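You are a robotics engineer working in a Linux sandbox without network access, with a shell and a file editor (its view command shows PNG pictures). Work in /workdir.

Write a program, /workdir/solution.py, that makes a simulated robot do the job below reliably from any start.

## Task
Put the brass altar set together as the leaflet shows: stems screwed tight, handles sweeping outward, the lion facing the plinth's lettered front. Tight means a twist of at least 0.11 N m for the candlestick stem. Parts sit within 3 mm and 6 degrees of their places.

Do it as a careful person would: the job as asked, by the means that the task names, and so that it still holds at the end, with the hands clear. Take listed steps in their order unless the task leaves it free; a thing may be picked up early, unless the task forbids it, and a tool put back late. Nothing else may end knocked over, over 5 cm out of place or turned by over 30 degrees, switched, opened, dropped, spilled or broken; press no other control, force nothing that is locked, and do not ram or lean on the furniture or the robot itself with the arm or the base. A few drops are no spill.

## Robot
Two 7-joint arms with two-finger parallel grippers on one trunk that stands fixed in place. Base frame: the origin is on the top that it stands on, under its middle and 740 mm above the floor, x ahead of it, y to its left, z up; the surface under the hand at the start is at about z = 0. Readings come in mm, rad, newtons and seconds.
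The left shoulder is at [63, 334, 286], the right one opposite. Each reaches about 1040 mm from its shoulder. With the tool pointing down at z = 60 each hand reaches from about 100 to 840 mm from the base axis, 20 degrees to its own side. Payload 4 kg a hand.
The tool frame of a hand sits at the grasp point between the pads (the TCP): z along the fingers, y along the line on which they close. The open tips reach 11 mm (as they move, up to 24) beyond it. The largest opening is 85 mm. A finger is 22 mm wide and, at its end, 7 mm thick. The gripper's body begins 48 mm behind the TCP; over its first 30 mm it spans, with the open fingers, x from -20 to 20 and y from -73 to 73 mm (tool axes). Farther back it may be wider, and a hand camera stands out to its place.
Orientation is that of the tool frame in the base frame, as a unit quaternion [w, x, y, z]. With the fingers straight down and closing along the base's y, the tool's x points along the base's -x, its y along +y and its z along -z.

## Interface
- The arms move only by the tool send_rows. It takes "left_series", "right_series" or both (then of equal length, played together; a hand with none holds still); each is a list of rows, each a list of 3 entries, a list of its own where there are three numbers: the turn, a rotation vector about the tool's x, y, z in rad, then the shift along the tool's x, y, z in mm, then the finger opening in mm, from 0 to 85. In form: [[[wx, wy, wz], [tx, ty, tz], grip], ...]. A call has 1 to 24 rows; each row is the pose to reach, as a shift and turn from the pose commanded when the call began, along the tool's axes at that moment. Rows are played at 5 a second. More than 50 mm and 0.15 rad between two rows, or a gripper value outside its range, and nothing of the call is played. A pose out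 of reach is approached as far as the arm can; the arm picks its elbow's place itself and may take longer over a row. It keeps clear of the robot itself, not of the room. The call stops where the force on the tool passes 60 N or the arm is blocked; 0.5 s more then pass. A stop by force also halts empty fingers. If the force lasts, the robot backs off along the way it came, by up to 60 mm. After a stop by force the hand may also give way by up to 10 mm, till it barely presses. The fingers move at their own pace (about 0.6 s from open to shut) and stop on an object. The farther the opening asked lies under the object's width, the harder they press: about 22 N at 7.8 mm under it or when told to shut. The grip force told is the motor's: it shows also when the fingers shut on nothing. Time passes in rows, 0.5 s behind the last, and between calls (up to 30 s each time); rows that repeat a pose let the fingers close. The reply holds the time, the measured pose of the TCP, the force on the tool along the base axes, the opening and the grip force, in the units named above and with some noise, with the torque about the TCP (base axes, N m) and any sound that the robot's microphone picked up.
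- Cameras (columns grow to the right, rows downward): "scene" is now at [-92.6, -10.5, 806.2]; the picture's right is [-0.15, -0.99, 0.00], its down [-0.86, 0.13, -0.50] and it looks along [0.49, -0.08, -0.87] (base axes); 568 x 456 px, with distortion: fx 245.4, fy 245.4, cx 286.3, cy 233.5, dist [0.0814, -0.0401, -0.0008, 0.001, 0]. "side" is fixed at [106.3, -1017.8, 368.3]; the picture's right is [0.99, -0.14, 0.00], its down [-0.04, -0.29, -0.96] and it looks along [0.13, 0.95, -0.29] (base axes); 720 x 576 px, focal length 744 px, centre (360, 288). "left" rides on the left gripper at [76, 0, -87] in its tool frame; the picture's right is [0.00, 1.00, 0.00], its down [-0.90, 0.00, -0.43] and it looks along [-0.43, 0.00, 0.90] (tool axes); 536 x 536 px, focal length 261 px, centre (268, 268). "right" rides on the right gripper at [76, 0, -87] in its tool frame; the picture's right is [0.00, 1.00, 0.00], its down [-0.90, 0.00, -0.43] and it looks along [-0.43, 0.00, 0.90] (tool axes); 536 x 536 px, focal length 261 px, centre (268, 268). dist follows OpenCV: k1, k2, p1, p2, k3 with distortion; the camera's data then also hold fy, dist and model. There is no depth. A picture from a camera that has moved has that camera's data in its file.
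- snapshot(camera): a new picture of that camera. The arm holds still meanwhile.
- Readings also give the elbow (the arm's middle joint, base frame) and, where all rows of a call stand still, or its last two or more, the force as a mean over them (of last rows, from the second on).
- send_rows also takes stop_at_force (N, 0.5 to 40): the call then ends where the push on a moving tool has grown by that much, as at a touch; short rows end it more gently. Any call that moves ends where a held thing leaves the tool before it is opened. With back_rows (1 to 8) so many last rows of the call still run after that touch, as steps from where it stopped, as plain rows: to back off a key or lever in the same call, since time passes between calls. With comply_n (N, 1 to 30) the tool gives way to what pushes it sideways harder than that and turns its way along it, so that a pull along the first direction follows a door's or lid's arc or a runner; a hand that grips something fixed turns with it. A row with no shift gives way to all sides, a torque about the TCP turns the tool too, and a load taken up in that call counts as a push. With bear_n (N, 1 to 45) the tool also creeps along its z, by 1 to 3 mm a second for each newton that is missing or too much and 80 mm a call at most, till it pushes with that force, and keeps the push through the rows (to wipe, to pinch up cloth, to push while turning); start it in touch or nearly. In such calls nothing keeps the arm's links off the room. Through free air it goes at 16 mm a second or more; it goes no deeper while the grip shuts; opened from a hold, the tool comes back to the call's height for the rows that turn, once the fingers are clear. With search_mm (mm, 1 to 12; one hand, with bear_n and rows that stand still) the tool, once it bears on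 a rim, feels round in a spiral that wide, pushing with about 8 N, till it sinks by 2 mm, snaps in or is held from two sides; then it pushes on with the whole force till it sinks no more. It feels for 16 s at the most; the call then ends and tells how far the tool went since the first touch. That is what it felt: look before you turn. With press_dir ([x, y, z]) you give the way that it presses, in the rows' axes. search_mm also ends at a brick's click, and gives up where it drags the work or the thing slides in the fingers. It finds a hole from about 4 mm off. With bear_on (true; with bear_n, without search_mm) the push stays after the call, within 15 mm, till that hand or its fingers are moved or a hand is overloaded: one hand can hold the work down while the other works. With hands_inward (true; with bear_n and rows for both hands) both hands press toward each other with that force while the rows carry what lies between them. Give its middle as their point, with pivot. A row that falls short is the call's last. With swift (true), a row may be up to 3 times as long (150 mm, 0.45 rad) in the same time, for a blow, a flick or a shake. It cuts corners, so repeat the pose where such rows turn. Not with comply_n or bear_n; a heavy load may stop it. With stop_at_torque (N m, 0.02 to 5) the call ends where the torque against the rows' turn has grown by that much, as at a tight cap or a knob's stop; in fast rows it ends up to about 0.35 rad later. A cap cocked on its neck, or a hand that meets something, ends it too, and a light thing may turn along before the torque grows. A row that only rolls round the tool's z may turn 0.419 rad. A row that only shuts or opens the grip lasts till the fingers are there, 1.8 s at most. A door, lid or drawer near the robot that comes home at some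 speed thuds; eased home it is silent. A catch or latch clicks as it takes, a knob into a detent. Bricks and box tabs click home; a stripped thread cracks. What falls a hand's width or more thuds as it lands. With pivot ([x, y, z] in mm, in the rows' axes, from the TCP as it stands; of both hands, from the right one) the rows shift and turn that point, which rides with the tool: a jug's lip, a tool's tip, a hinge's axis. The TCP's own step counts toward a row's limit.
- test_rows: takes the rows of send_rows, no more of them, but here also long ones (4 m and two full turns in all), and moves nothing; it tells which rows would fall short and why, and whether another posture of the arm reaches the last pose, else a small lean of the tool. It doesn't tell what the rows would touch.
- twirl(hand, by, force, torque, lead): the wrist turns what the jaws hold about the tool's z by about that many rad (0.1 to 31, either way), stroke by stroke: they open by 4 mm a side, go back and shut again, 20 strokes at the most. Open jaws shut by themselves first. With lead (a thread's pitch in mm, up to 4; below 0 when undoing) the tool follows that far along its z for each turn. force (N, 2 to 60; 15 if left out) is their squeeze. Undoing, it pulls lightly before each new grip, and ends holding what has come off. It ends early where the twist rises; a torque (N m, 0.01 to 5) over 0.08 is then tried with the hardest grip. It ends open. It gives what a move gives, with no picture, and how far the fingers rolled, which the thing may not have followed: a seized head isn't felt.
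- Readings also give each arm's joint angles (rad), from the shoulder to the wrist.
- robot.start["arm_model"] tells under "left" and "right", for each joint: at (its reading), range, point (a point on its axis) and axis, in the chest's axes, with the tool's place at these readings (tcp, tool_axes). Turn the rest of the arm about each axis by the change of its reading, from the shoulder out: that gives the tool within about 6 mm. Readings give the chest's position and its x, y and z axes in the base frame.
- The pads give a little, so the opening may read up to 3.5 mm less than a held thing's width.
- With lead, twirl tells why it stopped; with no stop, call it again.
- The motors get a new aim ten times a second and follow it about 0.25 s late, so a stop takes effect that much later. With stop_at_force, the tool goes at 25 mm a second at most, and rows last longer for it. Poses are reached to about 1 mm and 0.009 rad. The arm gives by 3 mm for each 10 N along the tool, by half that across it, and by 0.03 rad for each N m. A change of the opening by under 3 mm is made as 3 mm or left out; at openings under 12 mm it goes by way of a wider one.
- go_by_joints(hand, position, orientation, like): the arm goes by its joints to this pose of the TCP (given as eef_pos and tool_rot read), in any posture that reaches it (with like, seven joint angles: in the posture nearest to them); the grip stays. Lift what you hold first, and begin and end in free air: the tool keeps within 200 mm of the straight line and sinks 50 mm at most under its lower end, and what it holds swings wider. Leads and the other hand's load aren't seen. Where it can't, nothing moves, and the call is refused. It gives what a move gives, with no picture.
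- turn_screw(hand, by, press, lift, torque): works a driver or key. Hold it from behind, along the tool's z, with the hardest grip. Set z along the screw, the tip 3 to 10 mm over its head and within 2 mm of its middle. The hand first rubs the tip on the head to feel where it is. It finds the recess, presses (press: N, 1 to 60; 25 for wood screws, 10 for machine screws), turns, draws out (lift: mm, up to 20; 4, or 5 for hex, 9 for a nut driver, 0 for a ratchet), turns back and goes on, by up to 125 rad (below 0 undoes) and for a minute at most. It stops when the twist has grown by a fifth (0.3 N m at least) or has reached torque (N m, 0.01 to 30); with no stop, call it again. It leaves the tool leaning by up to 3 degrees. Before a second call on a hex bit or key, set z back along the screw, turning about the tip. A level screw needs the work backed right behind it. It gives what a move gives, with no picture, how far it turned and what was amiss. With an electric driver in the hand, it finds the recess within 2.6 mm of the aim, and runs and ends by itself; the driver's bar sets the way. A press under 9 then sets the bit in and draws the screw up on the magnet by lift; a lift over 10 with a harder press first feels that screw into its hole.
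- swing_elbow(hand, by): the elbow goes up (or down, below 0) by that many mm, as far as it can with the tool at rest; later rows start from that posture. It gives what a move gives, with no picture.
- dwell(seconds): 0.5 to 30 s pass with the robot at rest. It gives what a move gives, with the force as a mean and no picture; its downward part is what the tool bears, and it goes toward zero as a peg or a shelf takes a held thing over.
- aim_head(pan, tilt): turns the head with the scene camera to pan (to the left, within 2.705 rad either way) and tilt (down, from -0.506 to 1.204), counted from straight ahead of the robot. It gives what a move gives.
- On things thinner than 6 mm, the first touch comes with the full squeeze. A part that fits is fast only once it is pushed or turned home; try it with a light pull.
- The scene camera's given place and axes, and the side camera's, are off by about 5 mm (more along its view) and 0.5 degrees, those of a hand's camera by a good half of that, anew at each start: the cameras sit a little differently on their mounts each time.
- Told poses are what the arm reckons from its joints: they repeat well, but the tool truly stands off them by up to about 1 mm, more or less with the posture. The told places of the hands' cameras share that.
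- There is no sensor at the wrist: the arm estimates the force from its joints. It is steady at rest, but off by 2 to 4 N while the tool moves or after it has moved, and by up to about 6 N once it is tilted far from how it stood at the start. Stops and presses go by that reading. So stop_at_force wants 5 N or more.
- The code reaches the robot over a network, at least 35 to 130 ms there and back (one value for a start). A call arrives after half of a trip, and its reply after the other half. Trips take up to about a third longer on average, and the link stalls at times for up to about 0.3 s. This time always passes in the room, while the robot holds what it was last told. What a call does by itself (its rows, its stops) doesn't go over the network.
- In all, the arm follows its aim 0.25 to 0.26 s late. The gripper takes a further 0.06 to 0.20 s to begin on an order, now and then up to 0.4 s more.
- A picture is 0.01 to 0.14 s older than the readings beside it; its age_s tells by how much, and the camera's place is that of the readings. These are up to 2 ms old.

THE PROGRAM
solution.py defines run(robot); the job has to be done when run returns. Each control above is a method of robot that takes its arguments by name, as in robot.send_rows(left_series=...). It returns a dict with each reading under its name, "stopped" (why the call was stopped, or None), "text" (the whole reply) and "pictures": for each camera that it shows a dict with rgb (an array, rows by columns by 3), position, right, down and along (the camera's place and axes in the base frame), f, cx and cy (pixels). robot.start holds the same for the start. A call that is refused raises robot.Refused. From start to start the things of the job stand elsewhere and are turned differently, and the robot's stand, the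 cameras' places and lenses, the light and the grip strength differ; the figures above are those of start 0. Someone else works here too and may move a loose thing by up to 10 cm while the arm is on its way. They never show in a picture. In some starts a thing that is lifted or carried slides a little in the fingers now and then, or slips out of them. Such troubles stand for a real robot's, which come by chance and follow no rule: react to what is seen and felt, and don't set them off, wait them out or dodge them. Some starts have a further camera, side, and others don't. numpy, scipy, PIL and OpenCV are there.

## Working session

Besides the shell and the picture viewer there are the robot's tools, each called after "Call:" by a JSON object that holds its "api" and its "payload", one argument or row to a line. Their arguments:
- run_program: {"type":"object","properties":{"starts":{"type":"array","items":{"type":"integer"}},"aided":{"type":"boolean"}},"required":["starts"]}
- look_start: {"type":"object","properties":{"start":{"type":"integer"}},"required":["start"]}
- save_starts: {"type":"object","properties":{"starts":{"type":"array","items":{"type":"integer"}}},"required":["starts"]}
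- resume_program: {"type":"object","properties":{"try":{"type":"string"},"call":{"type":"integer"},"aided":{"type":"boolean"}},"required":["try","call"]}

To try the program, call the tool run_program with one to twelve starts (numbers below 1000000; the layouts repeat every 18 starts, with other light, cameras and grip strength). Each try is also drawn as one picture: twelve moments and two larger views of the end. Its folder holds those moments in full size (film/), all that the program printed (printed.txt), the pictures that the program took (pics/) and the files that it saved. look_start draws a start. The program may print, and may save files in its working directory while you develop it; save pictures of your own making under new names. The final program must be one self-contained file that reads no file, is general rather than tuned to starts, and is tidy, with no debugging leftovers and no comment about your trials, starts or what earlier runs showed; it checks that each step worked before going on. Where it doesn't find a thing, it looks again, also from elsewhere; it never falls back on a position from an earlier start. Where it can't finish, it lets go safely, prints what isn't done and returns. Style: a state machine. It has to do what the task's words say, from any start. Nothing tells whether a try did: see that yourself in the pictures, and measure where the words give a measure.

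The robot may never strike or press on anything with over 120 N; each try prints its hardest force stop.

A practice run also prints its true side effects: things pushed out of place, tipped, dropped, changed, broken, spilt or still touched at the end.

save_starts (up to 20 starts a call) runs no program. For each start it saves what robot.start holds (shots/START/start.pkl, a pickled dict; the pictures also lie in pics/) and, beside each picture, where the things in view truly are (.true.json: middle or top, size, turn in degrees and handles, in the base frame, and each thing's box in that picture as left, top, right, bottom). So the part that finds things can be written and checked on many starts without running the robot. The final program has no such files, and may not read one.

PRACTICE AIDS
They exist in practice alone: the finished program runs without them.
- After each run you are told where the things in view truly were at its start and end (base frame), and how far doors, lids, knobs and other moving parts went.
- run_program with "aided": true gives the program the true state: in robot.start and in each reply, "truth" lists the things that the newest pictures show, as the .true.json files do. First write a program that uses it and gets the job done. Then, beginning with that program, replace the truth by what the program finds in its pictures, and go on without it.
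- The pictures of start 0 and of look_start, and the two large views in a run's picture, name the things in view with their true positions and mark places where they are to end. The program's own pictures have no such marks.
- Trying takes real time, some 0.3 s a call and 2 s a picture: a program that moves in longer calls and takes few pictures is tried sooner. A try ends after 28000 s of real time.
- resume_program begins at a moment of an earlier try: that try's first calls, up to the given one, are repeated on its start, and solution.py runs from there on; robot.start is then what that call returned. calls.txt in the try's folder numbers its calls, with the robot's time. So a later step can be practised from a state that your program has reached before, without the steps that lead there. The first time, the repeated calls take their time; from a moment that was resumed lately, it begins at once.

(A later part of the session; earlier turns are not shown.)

Call:
{"api": "run_program", "payload": {
  "starts": [78,79,80,81,82,83,84,85,86,87,88,90],
  "aided": true
}}

```text
start 78: the program ran to its end; ended at 1232 s after 552 calls; force stops 0; side effects: none; picture: runs/044_start78/film.png
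truly, at the start (base frame, mm): altar plinth middle [319.0, -10.0, 31.0], turned 6.0 degrees; brass urn middle [320.0, -200.0, 51.0], turned -81.0 degrees; urn handle middle [164.0, -335.0, 45.0], turned -85.0 degrees; urn handle middle [169.0, -400.0, 45.0], turned -85.0 degrees; lion lid middle [266.0, -509.0, 32.0], turned -46.0 degrees; drip pan middle [314.0, 152.0, 7.0], turned -13.0 degrees; candle socket middle [288.0, 352.0, 16.0], turned 71.0 degrees; drip pan middle [178.0, 159.0, 7.0], turned -36.0 degrees; candle socket middle [438.0, 127.0, 16.0], turned -75.0 degrees; candlestick stem middle [351.0, 270.0, 14.0], turned -115.0 degrees; candlestick stem middle [319.0, -367.0, 14.0], turned -128.0 degrees; gift box leaflet middle [551.0, -380.0, 133.0], turned 90.0 degrees; red gift box lid flap middle [530.0, 0.0, 2.0], turned to -0.0 degrees (shut 90.0, open 0.0); red gift box lid middle [597.0, 0.0, 2.0], turned to -0.0 degrees (shut 90.0, open 0.0); red gift box right lid wing middle [595.0, 94.0, 2.0], turned to 0.0 degrees (shut 90.0, open 0.0); red gift box left lid wing middle [595.0, -95.0, 2.0], turned to 0.0 degrees (shut 90.0, open 0.0)
truly, at the end (base frame, mm): altar plinth middle [319.0, -11.0, 31.0], turned 6.0 degrees; brass urn middle [319.0, -11.0, 65.0], turned 6.0 degrees; urn handle middle [263.0, -17.0, 117.0], turned -173.0 degrees; urn handle middle [375.0, -5.0, 117.0], turned 6.0 degrees; lion lid middle [319.0, -10.0, 140.0], turned 6.0 degrees; drip pan middle [428.0, 1.0, 135.0], turned -38.0 degrees; candle socket middle [209.0, -22.0, 147.0], turned 136.0 degrees; drip pan middle [210.0, -23.0, 135.0], turned -73.0 degrees; candle socket middle [428.0, 1.0, 147.0], turned -129.0 degrees; candlestick stem middle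 [428.0, 1.0, 97.0], turned 81.0 degrees; candlestick stem middle [209.0, -22.0, 97.0], turned -36.0 degrees
truly, parts that move: red gift box lid flap turns from 90 (shut) to 0 (open) degrees: -0 at the start, -0 to -0 on the way, -0 at the end; red gift box lid turns from 90 (shut) to 0 (open) degrees: -0 at the start, -0 to -0 on the way, -0 at the end; red gift box right lid wing turns from 90 (shut) to 0 (open) degrees: 0 at the start, 0 to 0 on the way, 0 at the end; red gift box left lid wing turns from 90 (shut) to 0 (open) degrees: 0 at the start, 0 to 0 on the way, 0 at the end; red gift box back wall turns from 90 (shut) to 0 (open) degrees: -0 at the start, -0 to -0 on the way, -0 at the end; red gift box left back ear turns from 90 (shut) to 0 (open) degrees: 0 at the start, 0 to 0 on the way, 0 at the end; red gift box right back ear turns from 90 (shut) to 0 (open) degrees: 0 at the start, 0 to 0 on the way, 0 at the end
[836] (stem slid 2)
[1232] the altar set is together
[1232] real time 1991 cpu 226 calls 552

start 79: the program ran to its end; ended at 1166 s after 523 calls; force stops 0; side effects: none; picture: runs/044_start79/film.png
truly, at the start (base frame, mm): altar plinth middle [360.0, -50.0, 31.0], turned -90.0 degrees; brass urn middle [356.0, -304.0, 51.0], turned 96.0 degrees; urn handle middle [241.0, -412.0, 45.0], turned -92.0 degrees; urn handle middle [238.0, -477.0, 45.0], turned -92.0 degrees; lion lid middle [225.0, -131.0, 32.0], turned -35.0 degrees; drip pan middle [209.0, 326.0, 7.0], turned 164.0 degrees; candle socket middle [148.0, 97.0, 16.0], turned -87.0 degrees; drip pan middle [371.0, 210.0, 7.0], turned 77.0 degrees; candle socket middle [252.0, -1.0, 16.0], turned -140.0 degrees; candlestick stem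 middle [223.0, 113.0, 14.0], turned -91.0 degrees; candlestick stem middle [368.0, -423.0, 14.0], turned -137.0 degrees; gift box leaflet middle [551.0, -430.0, 133.0], turned 90.0 degrees; red gift box lid flap middle [530.0, -50.0, 2.0], turned to -0.0 degrees (shut 90.0, open 0.0); red gift box lid middle [597.0, -50.0, 2.0], turned to -0.0 degrees (shut 90.0, open 0.0); red gift box right lid wing middle [595.0, 44.0, 2.0], turned to 0.0 degrees (shut 90.0, open 0.0); red gift box back wall middle [669.0, -50.0, 2.0], turned to -0.0 degrees (shut 90.0, open 0.0)
truly, at the end (base frame, mm): altar plinth middle [359.0, -50.0, 31.0], turned -90.0 degrees; brass urn middle [359.0, -51.0, 65.0], turned -90.0 degrees; urn handle middle [359.0, -107.0, 117.0], turned -90.0 degrees; urn handle middle [358.0, 5.0, 117.0], turned 91.0 degrees; lion lid middle [359.0, -51.0, 140.0], turned -90.0 degrees; drip pan middle [359.0, -161.0, 135.0], turned 135.0 degrees; candle socket middle [360.0, -160.0, 147.0], turned -157.0 degrees; drip pan middle [359.0, 59.0, 135.0], turned 75.0 degrees; candle socket middle [359.0, 60.0, 147.0], turned -67.0 degrees; candlestick stem middle [359.0, 60.0, 97.0], turned -3.0 degrees; candlestick stem middle [360.0, -160.0, 97.0], turned 38.0 degrees
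truly, parts that move: red gift box lid flap turns from 90 (shut) to 0 (open) degrees: -0 at the start, -0 to -0 on the way, -0 at the end; red gift box lid turns from 90 (shut) to 0 (open) degrees: -0 at the start, -0 to -0 on the way, -0 at the end; red gift box right lid wing turns from 90 (shut) to 0 (open) degrees: 0 at the start, 0 to 0 on the way, 0 at the end; red gift box back wall turns from 90 (shut) to 0 (open) degrees: -0 at the start, -0 to -0 on the way, -0 at the end; red gift box left lid wing turns from 90 (shut) to 0 (open) degrees: 0 at the start, 0 to 0 on the way, 0 at the end; red gift box left back ear turns from 90 (shut) to 0 (open) degrees: 0 at the start, 0 to 0 on the way, 0 at the end; red gift box right back ear turns from 90 (shut) to 0 (open) degrees: 0 at the start, 0 to 0 on the way, 0 at the end
[294] (handle slid 2)
[990] (pan slid 3)
[1058] (socket slid 3)
[1166] the altar set is together
[1166] real time 1930 cpu 213 calls 523

start 80: the program ran to its end; ended at 1246 s after 559 calls; force stops 0; side effects: none; picture: runs/044_start80/film.png
truly, at the start (base frame, mm): altar plinth middle [379.0, -105.0, 31.0], turned 90.0 degrees; brass urn middle [153.0, -125.0, 51.0], turned -10.0 degrees; urn handle middle [230.0, -451.0, 45.0], turned -55.0 degrees; urn handle middle [267.0, -505.0, 45.0], turned -55.0 degrees; lion lid middle [485.0, -224.0, 32.0], turned -88.0 degrees; drip pan middle [268.0, -43.0, 7.0], turned 77.0 degrees; candle socket middle [310.0, 350.0, 16.0], turned 172.0 degrees; drip pan middle [245.0, 47.0, 7.0], turned 161.0 degrees; candle socket middle [336.0, 261.0, 16.0], turned -151.0 degrees; candlestick stem middle [277.0, 175.0, 14.0], turned -149.0 degrees; candlestick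 stem middle [366.0, -404.0, 14.0], turned 178.0 degrees; gift box leaflet middle [551.0, -480.0, 133.0], turned 90.0 degrees; red gift box right lid wing middle [595.0, -6.0, 2.0], turned to 0.0 degrees (shut 90.0, open 0.0); red gift box lid flap middle [530.0, -100.0, 2.0], turned to -0.0 degrees (shut 90.0, open 0.0); red gift box right back ear middle [670.0, 7.0, 2.0], turned to 0.0 degrees (shut 90.0, open 0.0); red gift box lid middle [597.0, -100.0, 2.0], turned to -0.0 degrees (shut 90.0, open 0.0)
truly, at the end (base frame, mm): altar plinth middle [379.0, -105.0, 31.0], turned 90.0 degrees; brass urn middle [379.0, -105.0, 65.0], turned 90.0 degrees; urn handle middle [379.0, -161.0, 117.0], turned -90.0 degrees; urn handle middle [380.0, -49.0, 117.0], turned 90.0 degrees; lion lid middle [379.0, -105.0, 140.0], turned 90.0 degrees; drip pan middle [379.0, -215.0, 135.0], turned 92.0 degrees; candle socket middle [379.0, 5.0, 147.0], turned 9.0 degrees; drip pan middle [379.0, 4.0, 135.0], turned 162.0 degrees; candle socket middle [379.0, -215.0, 147.0], turned 152.0 degrees; candlestick stem middle [379.0, 5.0, 97.0], turned -12.0 degrees; candlestick stem middle [379.0, -215.0, 97.0], turned -154.0 degrees
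truly, parts that move: red gift box right lid wing turns from 90 (shut) to 0 (open) degrees: 0 at the start, 0 to 0 on the way, 0 at the end; red gift box lid flap turns from 90 (shut) to 0 (open) degrees: -0 at the start, -0 to -0 on the way, -0 at the end; red gift box right back ear turns from 90 (shut) to 0 (open) degrees: 0 at the start, 0 to 0 on the way, 0 at the end; red gift box lid turns from 90 (shut) to 0 (open) degrees: -0 at the start, -0 to -0 on the way, -0 at the end; red gift box left lid wing turns from 90 (shut) to 0 (open) degrees: 0 at the start, 0 to 0 on the way, 0 at the end; red gift box back wall turns from 90 (shut) to 0 (open) degrees: -0 at the start, -0 to -0 on the way, -0 at the end; red gift box left back ear turns from 90 (shut) to 0 (open) degrees: 0 at the start, 0 to 0 on the way, 0 at the end
[1246] the altar set is together
[1246] real time 2118 cpu 240 calls 559

start 81: the program ran to its end; ended at 1214 s after 544 calls; force stops 0; side effects: none; picture: runs/044_start81/film.png
truly, at the start (base frame, mm): altar plinth middle [351.0, -11.0, 31.0], turned -91.0 degrees; brass urn middle [360.0, -262.0, 51.0], turned 77.0 degrees; urn handle middle [187.0, -339.0, 45.0], turned -63.0 degrees; urn handle middle [216.0, -397.0, 45.0], turned -63.0 degrees; lion lid middle [181.0, 12.0, 32.0], turned -110.0 degrees; drip pan middle [484.0, 112.0, 7.0], turned 180.0 degrees; candle socket middle [191.0, 273.0, 16.0], turned -62.0 degrees; drip pan middle [205.0, 99.0, 7.0], turned 107.0 degrees; candle socket middle [210.0, 379.0, 16.0], turned -96.0 degrees; candlestick stem middle [320.0, 241.0, 14.0], turned -89.0 degrees; candlestick stem middle [367.0, -405.0, 14.0], turned 114.0 degrees; altar set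 leaflet middle [587.0, 370.0, 133.0], turned -92.0 degrees; gift box leaflet middle [551.0, -380.0, 133.0], turned 90.0 degrees; red gift box right lid wing middle [595.0, 94.0, 2.0], turned to 0.0 degrees (shut 90.0, open 0.0); red gift box lid flap middle [530.0, 0.0, 2.0], turned to -0.0 degrees (shut 90.0, open 0.0); red gift box lid middle [597.0, 0.0, 2.0], turned to -0.0 degrees (shut 90.0, open 0.0)
truly, at the end (base frame, mm): altar plinth middle [351.0, -11.0, 31.0], turned -91.0 degrees; brass urn middle [352.0, -10.0, 65.0], turned -91.0 degrees; urn handle middle [350.0, -66.0, 117.0], turned -92.0 degrees; urn handle middle [353.0, 46.0, 117.0], turned 88.0 degrees; lion lid middle [351.0, -10.0, 140.0], turned -91.0 degrees; drip pan middle [354.0, 99.0, 135.0], turned 147.0 degrees; candle socket middle [348.0, -120.0, 147.0], turned -94.0 degrees; drip pan middle [348.0, -121.0, 135.0], turned 91.0 degrees; candle socket middle [354.0, 99.0, 147.0], turned -100.0 degrees; candlestick stem middle [354.0, 99.0, 97.0], turned 108.0 degrees; candlestick stem middle [348.0, -121.0, 97.0], turned 48.0 degrees
truly, parts that move: red gift box right lid wing turns from 90 (shut) to 0 (open) degrees: 0 at the start, 0 to 0 on the way, 0 at the end; red gift box lid flap turns from 90 (shut) to 0 (open) degrees: -0 at the start, -0 to -0 on the way, -0 at the end; red gift box lid turns from 90 (shut) to 0 (open) degrees: -0 at the start, -0 to -0 on the way, -0 at the end; red gift box left lid wing turns from 90 (shut) to 0 (open) degrees: 0 at the start, 0 to 0 on the way, 0 at the end; red gift box right back ear turns from 90 (shut) to 0 (open) degrees: 0 at the start, 0 to 0 on the way, 0 at the end; red gift box back wall turns from 90 (shut) to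 0 (open) degrees: -0 at the start, -0 to -0 on the way, -0 at the end; red gift box left back ear turns from 90 (shut) to 0 (open) degrees: 0 at the start, 0 to 0 on the way, 0 at the end
[347] (lid slid 3)
[978] approach: the pan is not where it was
[1214] the altar set is together
[1214] real time 2002 cpu 217 calls 544

start 82: the program ran to its end; ended at 1269 s after 526 calls; force stops 0; side effects: none; picture: runs/044_start82/film.png
truly, at the start (base frame, mm): altar plinth middle [360.0, -100.0, 31.0], turned -90.0 degrees; brass urn middle [376.0, -563.0, 51.0], turned -3.0 degrees; urn handle middle [219.0, -363.0, 45.0], turned -106.0 degrees; urn handle middle [201.0, -426.0, 45.0], turned -106.0 degrees; lion lid middle [196.0, -82.0, 32.0], turned -21.0 degrees; drip pan middle [320.0, 112.0, 7.0], turned -37.0 degrees; candle socket middle [462.0, -70.0, 16.0], turned -174.0 degrees; drip pan middle [288.0, 367.0, 7.0], turned -157.0 degrees; candle socket middle [156.0, 264.0, 16.0], turned -115.0 degrees; candlestick stem middle [198.0, 52.0, 14.0], turned -124.0 degrees; candlestick stem middle [311.0, -336.0, 14.0], turned 128.0 degrees; gift box leaflet middle [551.0, -480.0, 133.0], turned 90.0 degrees; red gift box lid flap middle [530.0, -100.0, 2.0], turned to -0.0 degrees (shut 90.0, open 0.0); red gift box right lid wing middle [595.0, -6.0, 2.0], turned to 0.0 degrees (shut 90.0, open 0.0); red gift box lid middle [597.0, -100.0, 2.0], turned to -0.0 degrees (shut 90.0, open 0.0); altar set leaflet middle [519.0, 284.0, 133.0], turned -90.0 degrees
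truly, at the end (base frame, mm): altar plinth middle [360.0, -100.0, 31.0], turned -90.0 degrees; brass urn middle [361.0, -100.0, 65.0], turned -90.0 degrees; urn handle middle [361.0, -45.0, 117.0], turned 90.0 degrees; urn handle middle [360.0, -157.0, 117.0], turned -90.0 degrees; lion lid middle [360.0, -100.0, 140.0], turned -90.0 degrees; drip pan middle [360.0, -210.0, 135.0], turned -38.0 degrees; candle socket middle [360.0, 10.0, 147.0], turned -112.0 degrees; drip pan middle [360.0, 9.0, 135.0], turned -164.0 degrees; candle socket middle [360.0, -210.0, 147.0], turned 6.0 degrees; candlestick stem middle [360.0, -210.0, 97.0], turned 109.0 degrees; candlestick stem middle [360.0, 10.0, 97.0], turned 112.0 degrees
truly, parts that move: red gift box lid flap turns from 90 (shut) to 0 (open) degrees: -0 at the start, -0 to -0 on the way, -0 at the end; red gift box right lid wing turns from 90 (shut) to 0 (open) degrees: 0 at the start, 0 to 0 on the way, 0 at the end; red gift box lid turns from 90 (shut) to 0 (open) degrees: -0 at the start, -0 to -0 on the way, -0 at the end; red gift box left lid wing turns from 90 (shut) to 0 (open) degrees: 0 at the start, 0 to 0 on the way, 0 at the end; red gift box left back ear turns from 90 (shut) to 0 (open) degrees: 0 at the start, 0 to 0 on the way, 0 at the end; red gift box back wall turns from 90 (shut) to 0 (open) degrees: -0 at the start, -0 to -0 on the way, -0 at the end; red gift box right back ear turns from 90 (shut) to 0 (open) degrees: 0 at the start, 0 to 0 on the way, 0 at the end
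[195] (urn slid 4)
[378] (lid slid 2)
[467] LOW ELBOW left [425.  154.1 398.8] [ 393.7 -347.2   46.9]
[468] LOW ELBOW left [425.9 154.  396.2] [ 393.6 -347.9   44.4]
[470] LOW ELBOW left [425.9 154.  396.2] [ 393.6 -347.9   44.5]
[1218] (socket slid 2)
[1269] the altar set is together
[1269] real time 2021 cpu 221 calls 526

start 83: the program ran to its end; ended at 1156 s after 518 calls; force stops 0; side effects: none; picture: runs/044_start83/film.png
truly, at the start (base frame, mm): altar plinth middle [343.0, 206.0, 31.0], turned -85.0 degrees; brass urn middle [370.0, -36.0, 51.0], turned -76.0 degrees; urn handle middle [189.0, -1.0, 45.0], turned -127.0 degrees; urn handle middle [151.0, -53.0, 45.0], turned -127.0 degrees; lion lid middle [116.0, -160.0, 32.0], turned -60.0 degrees; drip pan middle [192.0, 150.0, 7.0], turned -110.0 degrees; candle socket middle [135.0, 266.0, 16.0], turned 172.0 degrees; drip pan middle [253.0, 523.0, 7.0], turned 143.0 degrees; candle socket middle [410.0, 427.0, 16.0], turned 142.0 degrees; candlestick stem middle [338.0, 476.0, 14.0], turned -76.0 degrees; candlestick stem middle [359.0, -197.0, 14.0], turned -162.0 degrees; altar set leaflet middle [576.0, 578.0, 133.0], turned -94.0 degrees; gift box leaflet middle [551.0, -180.0, 133.0], turned 90.0 degrees; red gift box right lid wing middle [595.0, 294.0, 2.0], turned to 0.0 degrees (shut 90.0, open 0.0); handle stand middle [170.0, -27.0, 10.0], turned -127.0 degrees; red gift box lid flap middle [530.0, 200.0, 2.0], turned to -0.0 degrees (shut 90.0, open 0.0)
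truly, at the end (base frame, mm): altar plinth middle [343.0, 207.0, 31.0], turned -86.0 degrees; brass urn middle [343.0, 207.0, 65.0], turned -86.0 degrees; urn handle middle [346.0, 151.0, 117.0], turned -86.0 degrees; urn handle middle [338.0, 263.0, 117.0], turned 94.0 degrees; lion lid middle [342.0, 207.0, 140.0], turned -86.0 degrees; drip pan middle [351.0, 97.0, 135.0], turned -121.0 degrees; candle socket middle [351.0, 97.0, 147.0], turned -18.0 degrees; drip pan middle [334.0, 316.0, 135.0], turned 73.0 degrees; candle socket middle [335.0, 316.0, 147.0], turned 129.0 degrees; candlestick stem middle [351.0, 97.0, 97.0], turned -6.0 degrees; candlestick stem middle [335.0, 316.0, 97.0], turned 69.0 degrees; pink banded bamboo tube middle [320.0, -675.0, 9.0], turned -90.0 degrees; red banded bamboo tube middle [335.0, -723.0, 9.0], turned -90.0 degrees; orange banded bamboo tube middle [335.0, -627.0, 9.0], turned -90.0 degrees
truly, parts that move: red gift box right lid wing turns from 90 (shut) to 0 (open) degrees: 0 at the start, 0 to 0 on the way, 0 at the end; red gift box lid flap turns from 90 (shut) to 0 (open) degrees: -0 at the start, -0 to -0 on the way, -0 at the end; red gift box left lid wing turns from 90 (shut) to 0 (open) degrees: 0 at the start, 0 to 0 on the way, 0 at the end; red gift box right back ear turns from 90 (shut) to 0 (open) degrees: 0 at the start, 0 to 0 on the way, 0 at the end; red gift box lid turns from 90 (shut) to 0 (open) degrees: -0 at the start, -0 to -0 on the way, -0 at the end; red gift box left back ear turns from 90 (shut) to 0 (open) degrees: 0 at the start, 0 to 0 on the way, 0 at the end; red gift box back wall turns from 90 (shut) to 0 (open) degrees: -0 at the start, -0 to -0 on the way, -0 at the end
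[678] LOW ELBOW left [468.1 373.1 380. ] [ 364.8 -159.8   73.6]
[1156] the altar set is together
[1156] real time 1875 cpu 210 calls 518

start 84: the program ran to its end; ended at 1129 s after 489 calls; force stops 0; side effects: none; picture: runs/044_start84/film.png
truly, at the start (base frame, mm): altar plinth middle [354.0, -198.0, 31.0], turned -90.0 degrees; brass urn middle [373.0, -464.0, 51.0], turned -72.0 degrees; urn handle middle [212.0, -535.0, 45.0], turned -71.0 degrees; urn handle middle [233.0, -596.0, 45.0], turned -71.0 degrees; lion lid middle [262.0, -400.0, 32.0], turned 172.0 degrees; drip pan middle [206.0, -241.0, 7.0], turned 92.0 degrees; candle socket middle [108.0, 44.0, 16.0], turned 80.0 degrees; drip pan middle [459.0, -113.0, 7.0], turned -18.0 degrees; candle socket middle [239.0, -65.0, 16.0], turned 8.0 degrees; candlestick stem middle [371.0, 57.0, 14.0], turned 36.0 degrees; candlestick stem middle [300.0, -596.0, 45.0], turned -93.0 degrees; gift box leaflet middle [551.0, -580.0, 133.0], turned 90.0 degrees; altar set leaflet middle [568.0, 177.0, 133.0], turned -92.0 degrees; red gift box right lid wing middle [595.0, -106.0, 2.0], turned to 0.0 degrees (shut 90.0, open 0.0); red gift box right back ear middle [670.0, -93.0, 2.0], turned to 0.0 degrees (shut 90.0, open 0.0); baked mooncake middle [750.0, 35.0, 16.0], turned 90.0 degrees
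truly, at the end (base frame, mm): altar plinth middle [354.0, -199.0, 31.0], turned -90.0 degrees; brass urn middle [354.0, -198.0, 65.0], turned -89.0 degrees; urn handle middle [353.0, -143.0, 117.0], turned 90.0 degrees; urn handle middle [354.0, -255.0, 117.0], turned -90.0 degrees; lion lid middle [354.0, -198.0, 140.0], turned -84.0 degrees; drip pan middle [352.0, -88.0, 135.0], turned 106.0 degrees; candle socket middle [354.0, -309.0, 147.0], turned -168.0 degrees; drip pan middle [354.0, -308.0, 135.0], turned 14.0 degrees; candle socket middle [352.0, -88.0, 147.0], turned -53.0 degrees; candlestick stem middle [353.0, -89.0, 97.0], turned 95.0 degrees; candlestick stem middle [354.0, -309.0, 97.0], turned -42.0 degrees; handle stand middle [223.0, -566.0, 10.0], turned -71.0 degrees
truly, parts that move: red gift box right lid wing turns from 90 (shut) to 0 (open) degrees: 0 at the start, 0 to 0 on the way, 0 at the end; red gift box right back ear turns from 90 (shut) to 0 (open) degrees: 0 at the start, 0 to 0 on the way, 0 at the end; red gift box lid flap turns from 90 (shut) to 0 (open) degrees: -0 at the start, -0 to -0 on the way, -0 at the end; red gift box left lid wing turns from 90 (shut) to 0 (open) degrees: 0 at the start, 0 to 0 on the way, 0 at the end; red gift box lid turns from 90 (shut) to 0 (open) degrees: -0 at the start, -0 to -0 on the way, -0 at the end; red gift box back wall turns from 90 (shut) to 0 (open) degrees: -0 at the start, -0 to -0 on the way, -0 at the end; red gift box left back ear turns from 90 (shut) to 0 (open) degrees: 0 at the start, 0 to 0 on the way, 0 at the end
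[181] (urn slid 2)
[356] (lid slid 2)
[1128] the altar set is together
[1128] real time 1765 cpu 176 calls 489

start 85: the program ran to its end; ended at 1437 s after 683 calls; force stops 0; side effects: none; picture: runs/044_start85/film.png
truly, at the start (base frame, mm): altar plinth middle [381.0, 213.0, 31.0], turned -94.0 degrees; brass urn middle [379.0, -72.0, 51.0], turned 96.0 degrees; urn handle middle [248.0, -43.0, 45.0], turned -61.0 degrees; urn handle middle [280.0, -100.0, 45.0], turned -61.0 degrees; lion lid middle [260.0, 58.0, 32.0], turned -68.0 degrees; drip pan middle [134.0, 465.0, 7.0], turned -92.0 degrees; candle socket middle [206.0, 129.0, 16.0], turned 81.0 degrees; drip pan middle [317.0, 570.0, 7.0], turned -45.0 degrees; candle socket middle [339.0, 408.0, 16.0], turned 6.0 degrees; candlestick stem middle [158.0, 304.0, 14.0], turned 94.0 degrees; candlestick stem middle [299.0, -215.0, 45.0], turned -55.0 degrees; altar set leaflet middle [589.0, 556.0, 133.0], turned -85.0 degrees; handle stand middle [264.0, -72.0, 10.0], turned -61.0 degrees; gift box leaflet middle [551.0, -180.0, 133.0], turned 90.0 degrees; red gift box right lid wing middle [595.0, 294.0, 2.0], turned to 0.0 degrees (shut 90.0, open 0.0); red gift box right back ear middle [670.0, 307.0, 2.0], turned to 0.0 degrees (shut 90.0, open 0.0)
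truly, at the end (base frame, mm): altar plinth middle [381.0, 213.0, 31.0], turned -94.0 degrees; brass urn middle [381.0, 213.0, 65.0], turned -94.0 degrees; urn handle middle [377.0, 157.0, 117.0], turned -91.0 degrees; urn handle middle [385.0, 269.0, 117.0], turned 87.0 degrees; lion lid middle [381.0, 213.0, 140.0], turned -95.0 degrees; drip pan middle [372.0, 103.0, 135.0], turned -6.0 degrees; candle socket middle [373.0, 103.0, 147.0], turned 97.0 degrees; drip pan middle [389.0, 322.0, 135.0], turned -18.0 degrees; candle socket middle [389.0, 322.0, 147.0], turned -72.0 degrees; candlestick stem middle [373.0, 103.0, 97.0], turned -164.0 degrees; candlestick stem middle [389.0, 323.0, 97.0], turned -26.0 degrees; pink banded bamboo tube middle [320.0, -675.0, 9.0], turned -90.0 degrees; red banded bamboo tube middle [335.0, -723.0, 9.0], turned -90.0 degrees; orange banded bamboo tube middle [335.0, -627.0, 9.0], turned -90.0 degrees
truly, parts that move: red gift box right lid wing turns from 90 (shut) to 0 (open) degrees: 0 at the start, 0 to 0 on the way, 0 at the end; red gift box right back ear turns from 90 (shut) to 0 (open) degrees: 0 at the start, 0 to 0 on the way, 0 at the end; red gift box left lid wing turns from 90 (shut) to 0 (open) degrees: 0 at the start, 0 to 0 on the way, 0 at the end; red gift box lid flap turns from 90 (shut) to 0 (open) degrees: -0 at the start, -0 to -0 on the way, -0 at the end; red gift box lid turns from 90 (shut) to 0 (open) degrees: -0 at the start, -0 to -0 on the way, -0 at the end; red gift box left back ear turns from 90 (shut) to 0 (open) degrees: 0 at the start, 0 to 0 on the way, 0 at the end; red gift box back wall turns from 90 (shut) to 0 (open) degrees: -0 at the start, -0 to -0 on the way, -0 at the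 end
[189] carry: the left hand was stopped: stopped in row 6 (left hand): the held thing left the tool; the commanded pose is now the measured one
[189] (urn at [379.  45. 135.] bottom 84, grasped at t=182)
[245] approach: the urn is not where it was
[310] (urn slid 50)
[319] (urn slid 39)
[378] approach: the urn is not where it was
[445] (urn slid 5)
[548] (handle slid 3)
[1163] carry: the left hand was stopped: stopped in row 8 (left hand): the held thing left the tool; the commanded pose is now the measured one
[1163] (pan at [373. 483.  34.] bottom 28, grasped at t=1159)
[1392] (socket slid 2)
[1437] the altar set is together
[1437] real time 2109 cpu 225 calls 683

start 86: the program ran to its end; ended at 1612 s after 767 calls; force stops 0; side effects: none; picture: runs/044_start86/film.png
truly, at the start (base frame, mm): altar plinth middle [360.0, -150.0, 31.0], turned -90.0 degrees; brass urn middle [375.0, -386.0, 51.0], turned -72.0 degrees; urn handle middle [219.0, -519.0, 45.0], turned -71.0 degrees; urn handle middle [240.0, -580.0, 45.0], turned -71.0 degrees; lion lid middle [206.0, -420.0, 32.0], turned 153.0 degrees; drip pan middle [228.0, -248.0, 7.0], turned 52.0 degrees; candle socket middle [110.0, 169.0, 16.0], turned 154.0 degrees; drip pan middle [174.0, -111.0, 7.0], turned 59.0 degrees; candle socket middle [420.0, 48.0, 16.0], turned 6.0 degrees; candlestick stem middle [254.0, 82.0, 14.0], turned -125.0 degrees; candlestick stem middle [393.0, -523.0, 14.0], turned -89.0 degrees; gift box leaflet middle [551.0, -530.0, 133.0], turned 90.0 degrees; handle stand middle [230.0, -550.0, 10.0], turned -71.0 degrees; red gift box lid flap middle [530.0, -150.0, 2.0], turned to -0.0 degrees (shut 90.0, open 0.0); red gift box right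 lid wing middle [595.0, -56.0, 2.0], turned to 0.0 degrees (shut 90.0, open 0.0); red gift box lid middle [597.0, -150.0, 2.0], turned to -0.0 degrees (shut 90.0, open 0.0)
truly, at the end (base frame, mm): altar plinth middle [360.0, -150.0, 31.0], turned -90.0 degrees; brass urn middle [359.0, -149.0, 65.0], turned -90.0 degrees; urn handle middle [359.0, -205.0, 117.0], turned -90.0 degrees; urn handle middle [360.0, -93.0, 117.0], turned 90.0 degrees; lion lid middle [359.0, -150.0, 140.0], turned -90.0 degrees; drip pan middle [360.0, -39.0, 135.0], turned 67.0 degrees; candle socket middle [359.0, -260.0, 147.0], turned 30.0 degrees; drip pan middle [359.0, -260.0, 135.0], turned 75.0 degrees; candle socket middle [360.0, -40.0, 147.0], turned -11.0 degrees; candlestick stem middle [360.0, -40.0, 97.0], turned -91.0 degrees; candlestick stem middle [360.0, -260.0, 97.0], turned -51.0 degrees; handle stand middle [228.0, -550.0, 10.0], turned -72.0 degrees
truly, parts that move: red gift box lid flap turns from 90 (shut) to 0 (open) degrees: -0 at the start, -0 to -0 on the way, 0 at the end; red gift box right lid wing turns from 90 (shut) to 0 (open) degrees: 0 at the start, 0 to 0.1 on the way, 0.1 at the end; red gift box lid turns from 90 (shut) to 0 (open) degrees: -0 at the start, -0 to 0.1 on the way, 0 at the end; red gift box left lid wing turns from 90 (shut) to 0 (open) degrees: 0 at the start, 0 to 0 on the way, 0 at the end; red gift box back wall turns from 90 (shut) to 0 (open) degrees: -0 at the start, -0.1 to -0 on the way, -0 at the end; red gift box left back ear turns from 90 (shut) to 0 (open) degrees: 0 at the start, 0 to 0.2 on the way, 0.2 at the end; red gift box right back ear turns from 90 (shut) to 0 (open) degrees: 0.5 at the start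, 0.5 to 0.5 on the way, 0.5 at the end
[428] carry: the stem can't be set down as it is held
[428] (stem at [254.  82.  39.] bottom 25, grasped at t=427)
[1263] the handle seems to be out of place
[1354] carry: the handle can't be set down as it is held
[1354] (handle at [ 578. -128.   35.] bottom 29, grasped at t=1353)
[1488] (handle slid 19)
[1488] grasp: the handle has slipped
[1488] (handle at [ 234. -568.   56.] bottom 20, grasped at t=1486)
[1612] the altar set is together
[1612] real time 2456 cpu 323 calls 767

start 87: the program ran to its end; ended at 1180 s after 513 calls; force stops 0; side effects: none; picture: runs/044_start87/film.png
truly, at the start (base frame, mm): altar plinth middle [360.0, 200.0, 31.0], turned -90.0 degrees; brass urn middle [139.0, 64.0, 51.0], turned 61.0 degrees; urn handle middle [298.0, -75.0, 45.0], turned -105.0 degrees; urn handle middle [281.0, -137.0, 45.0], turned -105.0 degrees; lion lid middle [465.0, 169.0, 32.0], turned -149.0 degrees; drip pan middle [395.0, 665.0, 7.0], turned 130.0 degrees; candle socket middle [250.0, 130.0, 16.0], turned -5.0 degrees; drip pan middle [240.0, 467.0, 7.0], turned 138.0 degrees; candle socket middle [216.0, 263.0, 16.0], turned -13.0 degrees; candlestick stem middle [400.0, 446.0, 45.0], turned -103.0 degrees; candlestick stem middle [414.0, -45.0, 45.0], turned -73.0 degrees; altar set leaflet middle [564.0, 567.0, 133.0], turned -89.0 degrees; handle stand middle [290.0, -107.0, 10.0], turned -105.0 degrees; red gift box right lid wing middle [595.0, 294.0, 2.0], turned to 0.0 degrees (shut 90.0, open 0.0); gift box leaflet middle [551.0, -180.0, 133.0], turned 90.0 degrees; baked mooncake middle [750.0, 435.0, 16.0], turned 90.0 degrees
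truly, at the end (base frame, mm): altar plinth middle [359.0, 200.0, 31.0], turned -90.0 degrees; brass urn middle [360.0, 200.0, 65.0], turned -90.0 degrees; urn handle middle [360.0, 143.0, 117.0], turned -90.0 degrees; urn handle middle [359.0, 255.0, 117.0], turned 90.0 degrees; lion lid middle [359.0, 199.0, 140.0], turned -90.0 degrees; drip pan middle [359.0, 90.0, 135.0], turned 25.0 degrees; candle socket middle [359.0, 310.0, 147.0], turned 22.0 degrees; drip pan middle [360.0, 310.0, 135.0], turned -27.0 degrees; candle socket middle [359.0, 90.0, 147.0], turned -13.0 degrees; candlestick stem middle [359.0, 310.0, 97.0], turned -154.0 degrees; candlestick stem middle [359.0, 90.0, 97.0], turned 7.0 degrees; pink banded bamboo tube middle [320.0, -675.0, 9.0], turned -90.0 degrees; red banded bamboo tube middle [335.0, -723.0, 9.0], turned -90.0 degrees; orange banded bamboo tube middle [335.0, -627.0, 9.0], turned -90.0 degrees
truly, parts that move: red gift box right lid wing turns from 90 (shut) to 0 (open) degrees: 0 at the start, 0 to 0 on the way, 0 at the end; red gift box left lid wing turns from 90 (shut) to 0 (open) degrees: 0 at the start, 0 to 0 on the way, 0 at the end; red gift box right back ear turns from 90 (shut) to 0 (open) degrees: 0 at the start, 0 to 0 on the way, 0 at the end; red gift box lid flap turns from 90 (shut) to 0 (open) degrees: -0 at the start, -0 to -0 on the way, -0 at the end; red gift box lid turns from 90 (shut) to 0 (open) degrees: -0 at the start, -0 to -0 on the way, -0 at the end; red gift box back wall turns from 90 (shut) to 0 (open) degrees: -0 at the start, -0 to -0 on the way, -0 at the end; red gift box left back ear turns from 90 (shut) to 0 (open) degrees: 0 at the start, 0 to 0 on the way, 0 at the end
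[184] approach: the urn is not where it was
[247] (urn slid 16)
[997] grasp: the right hand was stopped: stopped in row 6 (right hand): the held thing left the tool; the commanded pose is now the measured one
[997] (socket at [216. 263.  38.] bottom 22, grasped at t=996)
[1180] the altar set is together
[1180] real time 1824 cpu 194 calls 513

start 88: the program ran to its end; ended at 1078 s after 471 calls; force stops 0; side effects: none; picture: runs/044_start88/film.png
truly, at the start (base frame, mm): altar plinth middle [292.0, 59.0, 31.0], turned -89.0 degrees; brass urn middle [108.0, -140.0, 51.0], turned 108.0 degrees; urn handle middle [330.0, -182.0, 45.0], turned -107.0 degrees; urn handle middle [311.0, -244.0, 45.0], turned -107.0 degrees; lion lid middle [222.0, -413.0, 32.0], turned -94.0 degrees; drip pan middle [410.0, 87.0, 7.0], turned -10.0 degrees; candle socket middle [37.0, 221.0, 16.0], turned -119.0 degrees; drip pan middle [296.0, 422.0, 7.0], turned 110.0 degrees; candle socket middle [304.0, 343.0, 16.0], turned 130.0 degrees; candlestick stem middle [164.0, 262.0, 14.0], turned -100.0 degrees; candlestick stem middle [292.0, -346.0, 45.0], turned -113.0 degrees; gift box leaflet middle [501.0, -330.0, 133.0], turned 90.0 degrees; red gift box lid flap middle [480.0, 50.0, 2.0], turned to -0.0 degrees (shut 90.0, open 0.0); handle stand middle [320.0, -214.0, 10.0], turned -107.0 degrees; red gift box lid middle [547.0, 50.0, 2.0], turned to -0.0 degrees (shut 90.0, open 0.0); red gift box right lid wing middle [545.0, 144.0, 2.0], turned to 0.0 degrees (shut 90.0, open 0.0)
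truly, at the end (base frame, mm): altar plinth middle [293.0, 59.0, 31.0], turned -89.0 degrees; brass urn middle [293.0, 60.0, 65.0], turned -89.0 degrees; urn handle middle [293.0, 4.0, 117.0], turned -88.0 degrees; urn handle middle [292.0, 116.0, 117.0], turned 91.0 degrees; lion lid middle [292.0, 60.0, 140.0], turned -89.0 degrees; drip pan middle [294.0, -50.0, 135.0], turned -40.0 degrees; candle socket middle [294.0, -51.0, 147.0], turned 47.0 degrees; drip pan middle [291.0, 169.0, 135.0], turned 95.0 degrees; candle socket middle [291.0, 170.0, 147.0], turned 108.0 degrees; candlestick stem middle [292.0, 169.0, 97.0], turned 109.0 degrees; candlestick stem middle [294.0, -51.0, 97.0], turned -106.0 degrees; teal banded bamboo tube middle [285.0, -729.0, 9.0], turned -90.0 degrees; orange banded bamboo tube middle [285.0, -777.0, 9.0], turned -90.0 degrees; pink banded bamboo tube middle [270.0, -825.0, 9.0], turned -90.0 degrees
truly, parts that move: red gift box lid flap turns from 90 (shut) to 0 (open) degrees: -0 at the start, -0 to -0 on the way, -0 at the end; red gift box lid turns from 90 (shut) to 0 (open) degrees: -0 at the start, -0 to -0 on the way, -0 at the end; red gift box right lid wing turns from 90 (shut) to 0 (open) degrees: 0 at the start, 0 to 0 on the way, 0 at the end; red gift box left lid wing turns from 90 (shut) to 0 (open) degrees: 0 at the start, 0 to 0 on the way, 0 at the end; red gift box back wall turns from 90 (shut) to 0 (open) degrees: -0 at the start, -0 to -0 on the way, -0 at the end; red gift box left back ear turns from 90 (shut) to 0 (open) degrees: 0 at the start, 0 to 0 on the way, 0 at the end; red gift box right back ear turns from 90 (shut) to 0 (open) degrees: 0 at the start, 0 to 0 on the way, 0 at the end
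[341] (lid slid 2)
[1078] the altar set is together
[1078] real time 1693 cpu 174 calls 471

start 90: the program ran to its end; ended at 1092 s after 478 calls; force stops 0; side effects: none; picture: runs/044_start90/film.png
truly, at the start (base frame, mm): altar plinth middle [359.0, -72.0, 31.0], turned -99.0 degrees; brass urn middle [384.0, -323.0, 51.0], turned 82.0 degrees; urn handle middle [201.0, -356.0, 45.0], turned -85.0 degrees; urn handle middle [207.0, -421.0, 45.0], turned -85.0 degrees; lion lid middle [251.0, -515.0, 32.0], turned -164.0 degrees; drip pan middle [114.0, 21.0, 7.0], turned -19.0 degrees; candle socket middle [213.0, 2.0, 16.0], turned -122.0 degrees; drip pan middle [281.0, 387.0, 7.0], turned -90.0 degrees; candle socket middle [218.0, 107.0, 16.0], turned -123.0 degrees; candlestick stem middle [333.0, 225.0, 14.0], turned -103.0 degrees; candlestick stem middle [275.0, -390.0, 45.0], turned -127.0 degrees; gift box leaflet middle [551.0, -430.0, 133.0], turned 90.0 degrees; red gift box lid flap middle [530.0, -50.0, 2.0], turned to -0.0 degrees (shut 90.0, open 0.0); red gift box lid middle [597.0, -50.0, 2.0], turned to -0.0 degrees (shut 90.0, open 0.0); red gift box right lid wing middle [595.0, 44.0, 2.0], turned to 0.0 degrees (shut 90.0, open 0.0); red gift box left lid wing middle [595.0, -145.0, 2.0], turned to 0.0 degrees (shut 90.0, open 0.0)
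truly, at the end (base frame, mm): altar plinth middle [359.0, -72.0, 31.0], turned -99.0 degrees; brass urn middle [359.0, -72.0, 65.0], turned -98.0 degrees; urn handle middle [367.0, -17.0, 117.0], turned 80.0 degrees; urn handle middle [351.0, -128.0, 117.0], turned -98.0 degrees; lion lid middle [358.0, -72.0, 140.0], turned -97.0 degrees; drip pan middle [342.0, -180.0, 135.0], turned 107.0 degrees; candle socket middle [376.0, 37.0, 147.0], turned -76.0 degrees; drip pan middle [376.0, 36.0, 135.0], turned -99.0 degrees; candle socket middle [342.0, -180.0, 147.0], turned 149.0 degrees; candlestick stem middle [376.0, 36.0, 97.0], turned 98.0 degrees; candlestick stem middle [342.0, -181.0, 97.0], turned -27.0 degrees
truly, parts that move: red gift box lid flap turns from 90 (shut) to 0 (open) degrees: -0 at the start, -0 to -0 on the way, -0 at the end; red gift box lid turns from 90 (shut) to 0 (open) degrees: -0 at the start, -0 to -0 on the way, -0 at the end; red gift box right lid wing turns from 90 (shut) to 0 (open) degrees: 0 at the start, 0 to 0 on the way, 0 at the end; red gift box left lid wing turns from 90 (shut) to 0 (open) degrees: 0 at the start, 0 to 0 on the way, 0 at the end; red gift box back wall turns from 90 (shut) to 0 (open) degrees: -0 at the start, -0 to -0 on the way, -0 at the end; red gift box left back ear turns from 90 (shut) to 0 (open) degrees: 0 at the start, 0 to 0 on the way, 0 at the end; red gift box right back ear turns from 90 (shut) to 0 (open) degrees: 0 at the start, 0 to 0 on the way, 0 at the end
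[1092] the altar set is together
[1092] real time 1692 cpu 157 calls 478
```

```bash
cd /workdir; grep -h "elbow \[" runs/044_start*/log.txt | cut -c1-100; grep -h "FLIP\|REFUSED" runs/044_start*/log.txt | head; grep -B8 "LOW ELBOW" runs/044_start83/log.txt | cut -c1-200; for s in 84 85 90; do echo s$s; grep "holds lid\|holds handle" runs/044_start$s/log.txt | cut -c1-200; done; cat /tmp/p3.txt | grep -o "^[0-9]* [0-9]*s\|!![^;]*\|HIGH[^;]*\|SHOVE[^;]*" | tr '\n' ' '
```

```text
   elbow [344.  283.  593.1] -> [218.2 224.9 661.8]
   elbow [ 49.  -76.  621.1] -> [ 117. -159.  666.]
   elbow [ 337.9 -196.7  572. ] -> [ 295.1 -280.2  631.9]
   elbow [ 312.  -256.9  615. ] -> [ 282.  -279.9  640.1]
   elbow [ 201.9 -155.   641. ] -> [ 129.  -209.1  683. ]
   elbow [439.  334.1 469. ] -> [393.  235.9 526. ]
   elbow [327.  244.  600.1] -> [233. 197. 646.]
   elbow [400.1 202.2 498.9] -> [313.  139.2 563. ]
   elbow [329.9 191.7 577.9] -> [237.1 153.1 623.9]
   elbow [350.1 285.9 587.9] -> [226.1 222.8 658. ]
   elbow [ 58.  -60.  608.9] -> [ 135.  -161.   664.1]
   elbow [155.3 703.9 454.1] -> [272.1 585.9 544.2]
   elbow [336. 199. 575.] -> [230.1 153.8 628. ]
   elbow [419.9 178.9 443. ] -> [291.9  79.  530.6]
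   elbow [243.1 459.  642. ] -> [162.1 355.9 693.1]
   elbow [ 93.8  15.9 521.9] -> [168.1 -39.  570.1]
   elbow [  7.1 -63.  427. ] -> [145.1 -11.8 516.2]
   elbow [468.1 373.1 380. ] -> [378.  193.  525.1]
   elbow [129.1 551.  637. ] -> [ 36.9 386.  702.9]
   elbow [336.  113.  518.1] -> [244.  85. 574.]
   elbow [311.9  94.  527.2] -> [336.2 198.  574.9]
   elbow [268.  488.  615.9] -> [265.9 485.9 617.9]
   elbow [204.8 497.  644. ] -> [ 94. 385. 702.]
   elbow [ 95.9  18.  519. ] -> [168.1 -36.  567. ]
   elbow [330.9 155.  556.2] -> [238.9 119.9 603.9]
   elbow [314.1 191.1 592.1] -> [205.9 153.  638. ]
   elbow [ 359.9 -402.   573. ] -> [ 269. -474.  622.]
   elbow [ -1. -31. 493.] -> [111.    2.  544.1]
   elbow [161.1 -42.  575.8] -> [ 212.  -134.9  626. ]
   elbow [-178.  -525.   572.7] -> [ -37.1 -547.   633.1]
   elbow [264.1 465.  628.8] -> [163.  346.1 694.1]
   elbow [ 88.2  14.  526.1] -> [163.  -44.1 577.1]
   elbow [300.  329.8 632. ] -> [195.  276.  681.2]
   elbow [ 25.1 -54.  602.2] -> [ 114.2 -134.   654.1]
   elbow [424. 222. 469.] -> [279.  135.9 589.1]
   elbow [333.1 221.9 587.9] -> [228.1 175.  638.9]
   elbow [331.9 157.  557. ] -> [222.  115.9 609.8]
== choose t=623 call=280 cpu=126
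== approach t=623 call=280 cpu=151 stem left lean 0.60 cost 2.0 pt 37 at [ 359. -197.   13.] tilt 91 -> table
   #63 locate stem 0.86 moved [ 0.17  0.02 -0.1 ] [ 0.  -0.1  0. ] | true[-0.4 -0.1  1.7] yaw -162.0 (13) tilt 91 (90)
   #64 locate stem 0.84 moved [-0.62 -0.15  0.52] [-0.   0.1 -0. ] | true[ 0.2 -0.   1. ] yaw -162.0 (12) tilt 91 (90)
   #65 locate stem 0.81 moved [-0.25  0.02  0.2 ] [ 0.  0. -0.] | true[ 0.5 -0.   0.8] yaw -162.0 (17) tilt 91 (90)
== grasp t=666 call=293 cpu=152
   #66 load 0.87 w 25.9 moved [ 0.01 -0.07 -0.03] [ 0. -0.  0.] | true[ 0.2 -0.3  0.5] yaw -146.0 (30) tilt 91 (90)
== carry t=670 call=296 cpu=152
>>> LOW ELBOW left [468.1 373.1 380. ] [ 364.8 -159.8   73.6]
s84
   holds handle True [-0.11  0.17 -0.03] [-0.  -0.1  0.1]  | true[-0.7 -0.4  0.2] yaw 91.0 (90) tilt 0 (0)
   holds handle True [-0.27  0.07 -0.02] [-0. -0. -0.]  | true[-1.6 -0.3  0.4] yaw -90.0 (-90) tilt 0 (0)
   holds lid True [-0.01  0.36  0.03] [ 0.1 -0.  -0.2]  | true[-0.1 -0.1 -1.7] yaw -90.0 (-90) tilt 0 (0)
   holds handle True [ 0.45 -0.03 -0.02] [-0.   0.1 -0.1]  | true[-1.3 -1.1  0.8] yaw -90.0 (-90) tilt 0 (0)
   holds handle True [0.1  0.05 0.02] [-0.  0. -0.]  | true[-1.7 -0.9  0.7] yaw 90.0 (90) tilt 0 (0)
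   holds lid False [-0.2   0.5  -0.12] [-0.   0.   4.7]  | true[-0.5 -0.5 -1. ] yaw -84.0 (-85) tilt 0 (0)
   holds lid True [ 0.12  0.63 -0.1 ] [ 0.  -0.   4.3]  | true[-1.  -1.1 -1.5] yaw -84.0 (-85) tilt 0 (0)
s85
   holds handle True [-0.07 -0.13  0.01] [ 0. -0. -0.]  | true[0.6 0.4 0.7] yaw -95.0 (-94) tilt 0 (0)
   holds handle True [ 0.14 -0.02 -0.01] [-0.1  0.1 -0. ]  | true[-0.1  0.2  0.3] yaw 86.0 (86) tilt 0 (0)
   holds lid True [ 0.23 -0.19 -0.05] [-0.  -0.1 -0.2]  | true[ 0.8 -0.  -1.2] yaw -94.0 (-95) tilt 0 (0)
   holds handle True [-0.06  0.03  0.06] [-0.   0.   0.1]  | true[0.7 0.1 0.5] yaw -91.0 (-94) tilt 0 (0)
   holds handle True [-0.05  0.27 -0.01] [-0. -0.  0.]  | true[0.5 0.5 0.6] yaw 87.0 (86) tilt 0 (0)
   holds lid True [ 0.11  0.05 -0.03] [ 0.  -0.1 -0.8]  | true[ 0.5  0.4 -1.2] yaw -95.0 (-95) tilt 0 (0)
s90
   holds handle True [ 0.18  0.26 -0.04] [-0.   0.1 -0.1]  | true[ 0.4 -0.2  0.8] yaw 80.0 (81) tilt 0 (0)
   holds handle True [-0.07 -0.51 -0.01] [ 0.1 -0.  -0. ]  | true[ 1.6 -0.6  1. ] yaw -99.0 (-99) tilt 0 (0)
   holds lid True [ 0.61 -0.15 -0.21] [-0.  -0.1  0. ]  | true[-0.1 -0.1 -0.6] yaw -99.0 (-99) tilt 0 (0)
   holds handle True [ 0.27 -0.21 -0.04] [0.  0.1 0. ]  | true[ 0.1 -1.   0.7] yaw -98.0 (-99) tilt 0 (0)
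   holds handle True [-0.25  0.01  0.  ] [-0. -0. -0.]  | true[-0.5 -0.6  0.7] yaw 80.0 (81) tilt 0 (0)
   holds lid True [-0.63 -0.04 -0.04] [-0.  -0.   2.1]  | true[-0.5 -0.4 -1.1] yaw -97.0 (-97) tilt 0 (0)
6 192s HIGH141/283 d1.2 45s 7 352s 8 383s HIGH57/67 d1.2 71s HIGH244/273 d0.3 94s 13 220s 14 166s 15 126s 16 148s HIGH177/178 8s 17 93s 
```

```bash
cd /workdir && cat dev/track.py; python3 -m dev.track 044_start84 lid; python3 -m dev.track 044_start86 handle | cut -c1-200 | tail -25
```

```text
from dev.looks import *
# usage: run kind ; prints whenever a thing of that kind is truly somewhere new
L=looks(sys.argv[1]); seen=[]
for n in sorted(L):
    for t in L[n]['truth']:
        if NAMES.get(t['name']) in sys.argv[2:] and not any(k==t['name'] and norm(np.array(c)-t['centre'])<3 for k,c in seen):
            seen.append((t['name'],t['centre']))
            if not (L[n]['load'] is not None and L[n]['part'][0]==NAMES[t['name']] and norm(place(L[n]['part'][1],SHAPES[L[n]['part'][0]].middle)-t['centre'])<30): print(n,L[n]['state'],L[n]['arm'],L[n]['part'] and L[n]['part'][0],'|',t['name'],t['centre'],t['yaw'],t['tilt'])
1 survey left None | lion lid [262.0, -400.0, 32.0] 172.0 0
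45 check left lid | lion lid [353.0, -198.0, 140.0] -90.0 0
1 survey left None | urn handle [219.0, -519.0, 45.0] -71.0 0
1 survey left None | urn handle [240.0, -580.0, 45.0] -71.0 0
29 check right handle | urn handle [360.0, -94.0, 117.0] 90.0 0
37 check right handle | urn handle [360.0, -205.0, 117.0] -90.0 0
37 check right handle | urn handle [359.0, -111.0, 125.0] 93.0 33
43 align left lid | urn handle [578.0, -128.0, 9.0] -111.0 90
145 check right handle | urn handle [233.0, -567.0, 45.0] 111.0 0
```

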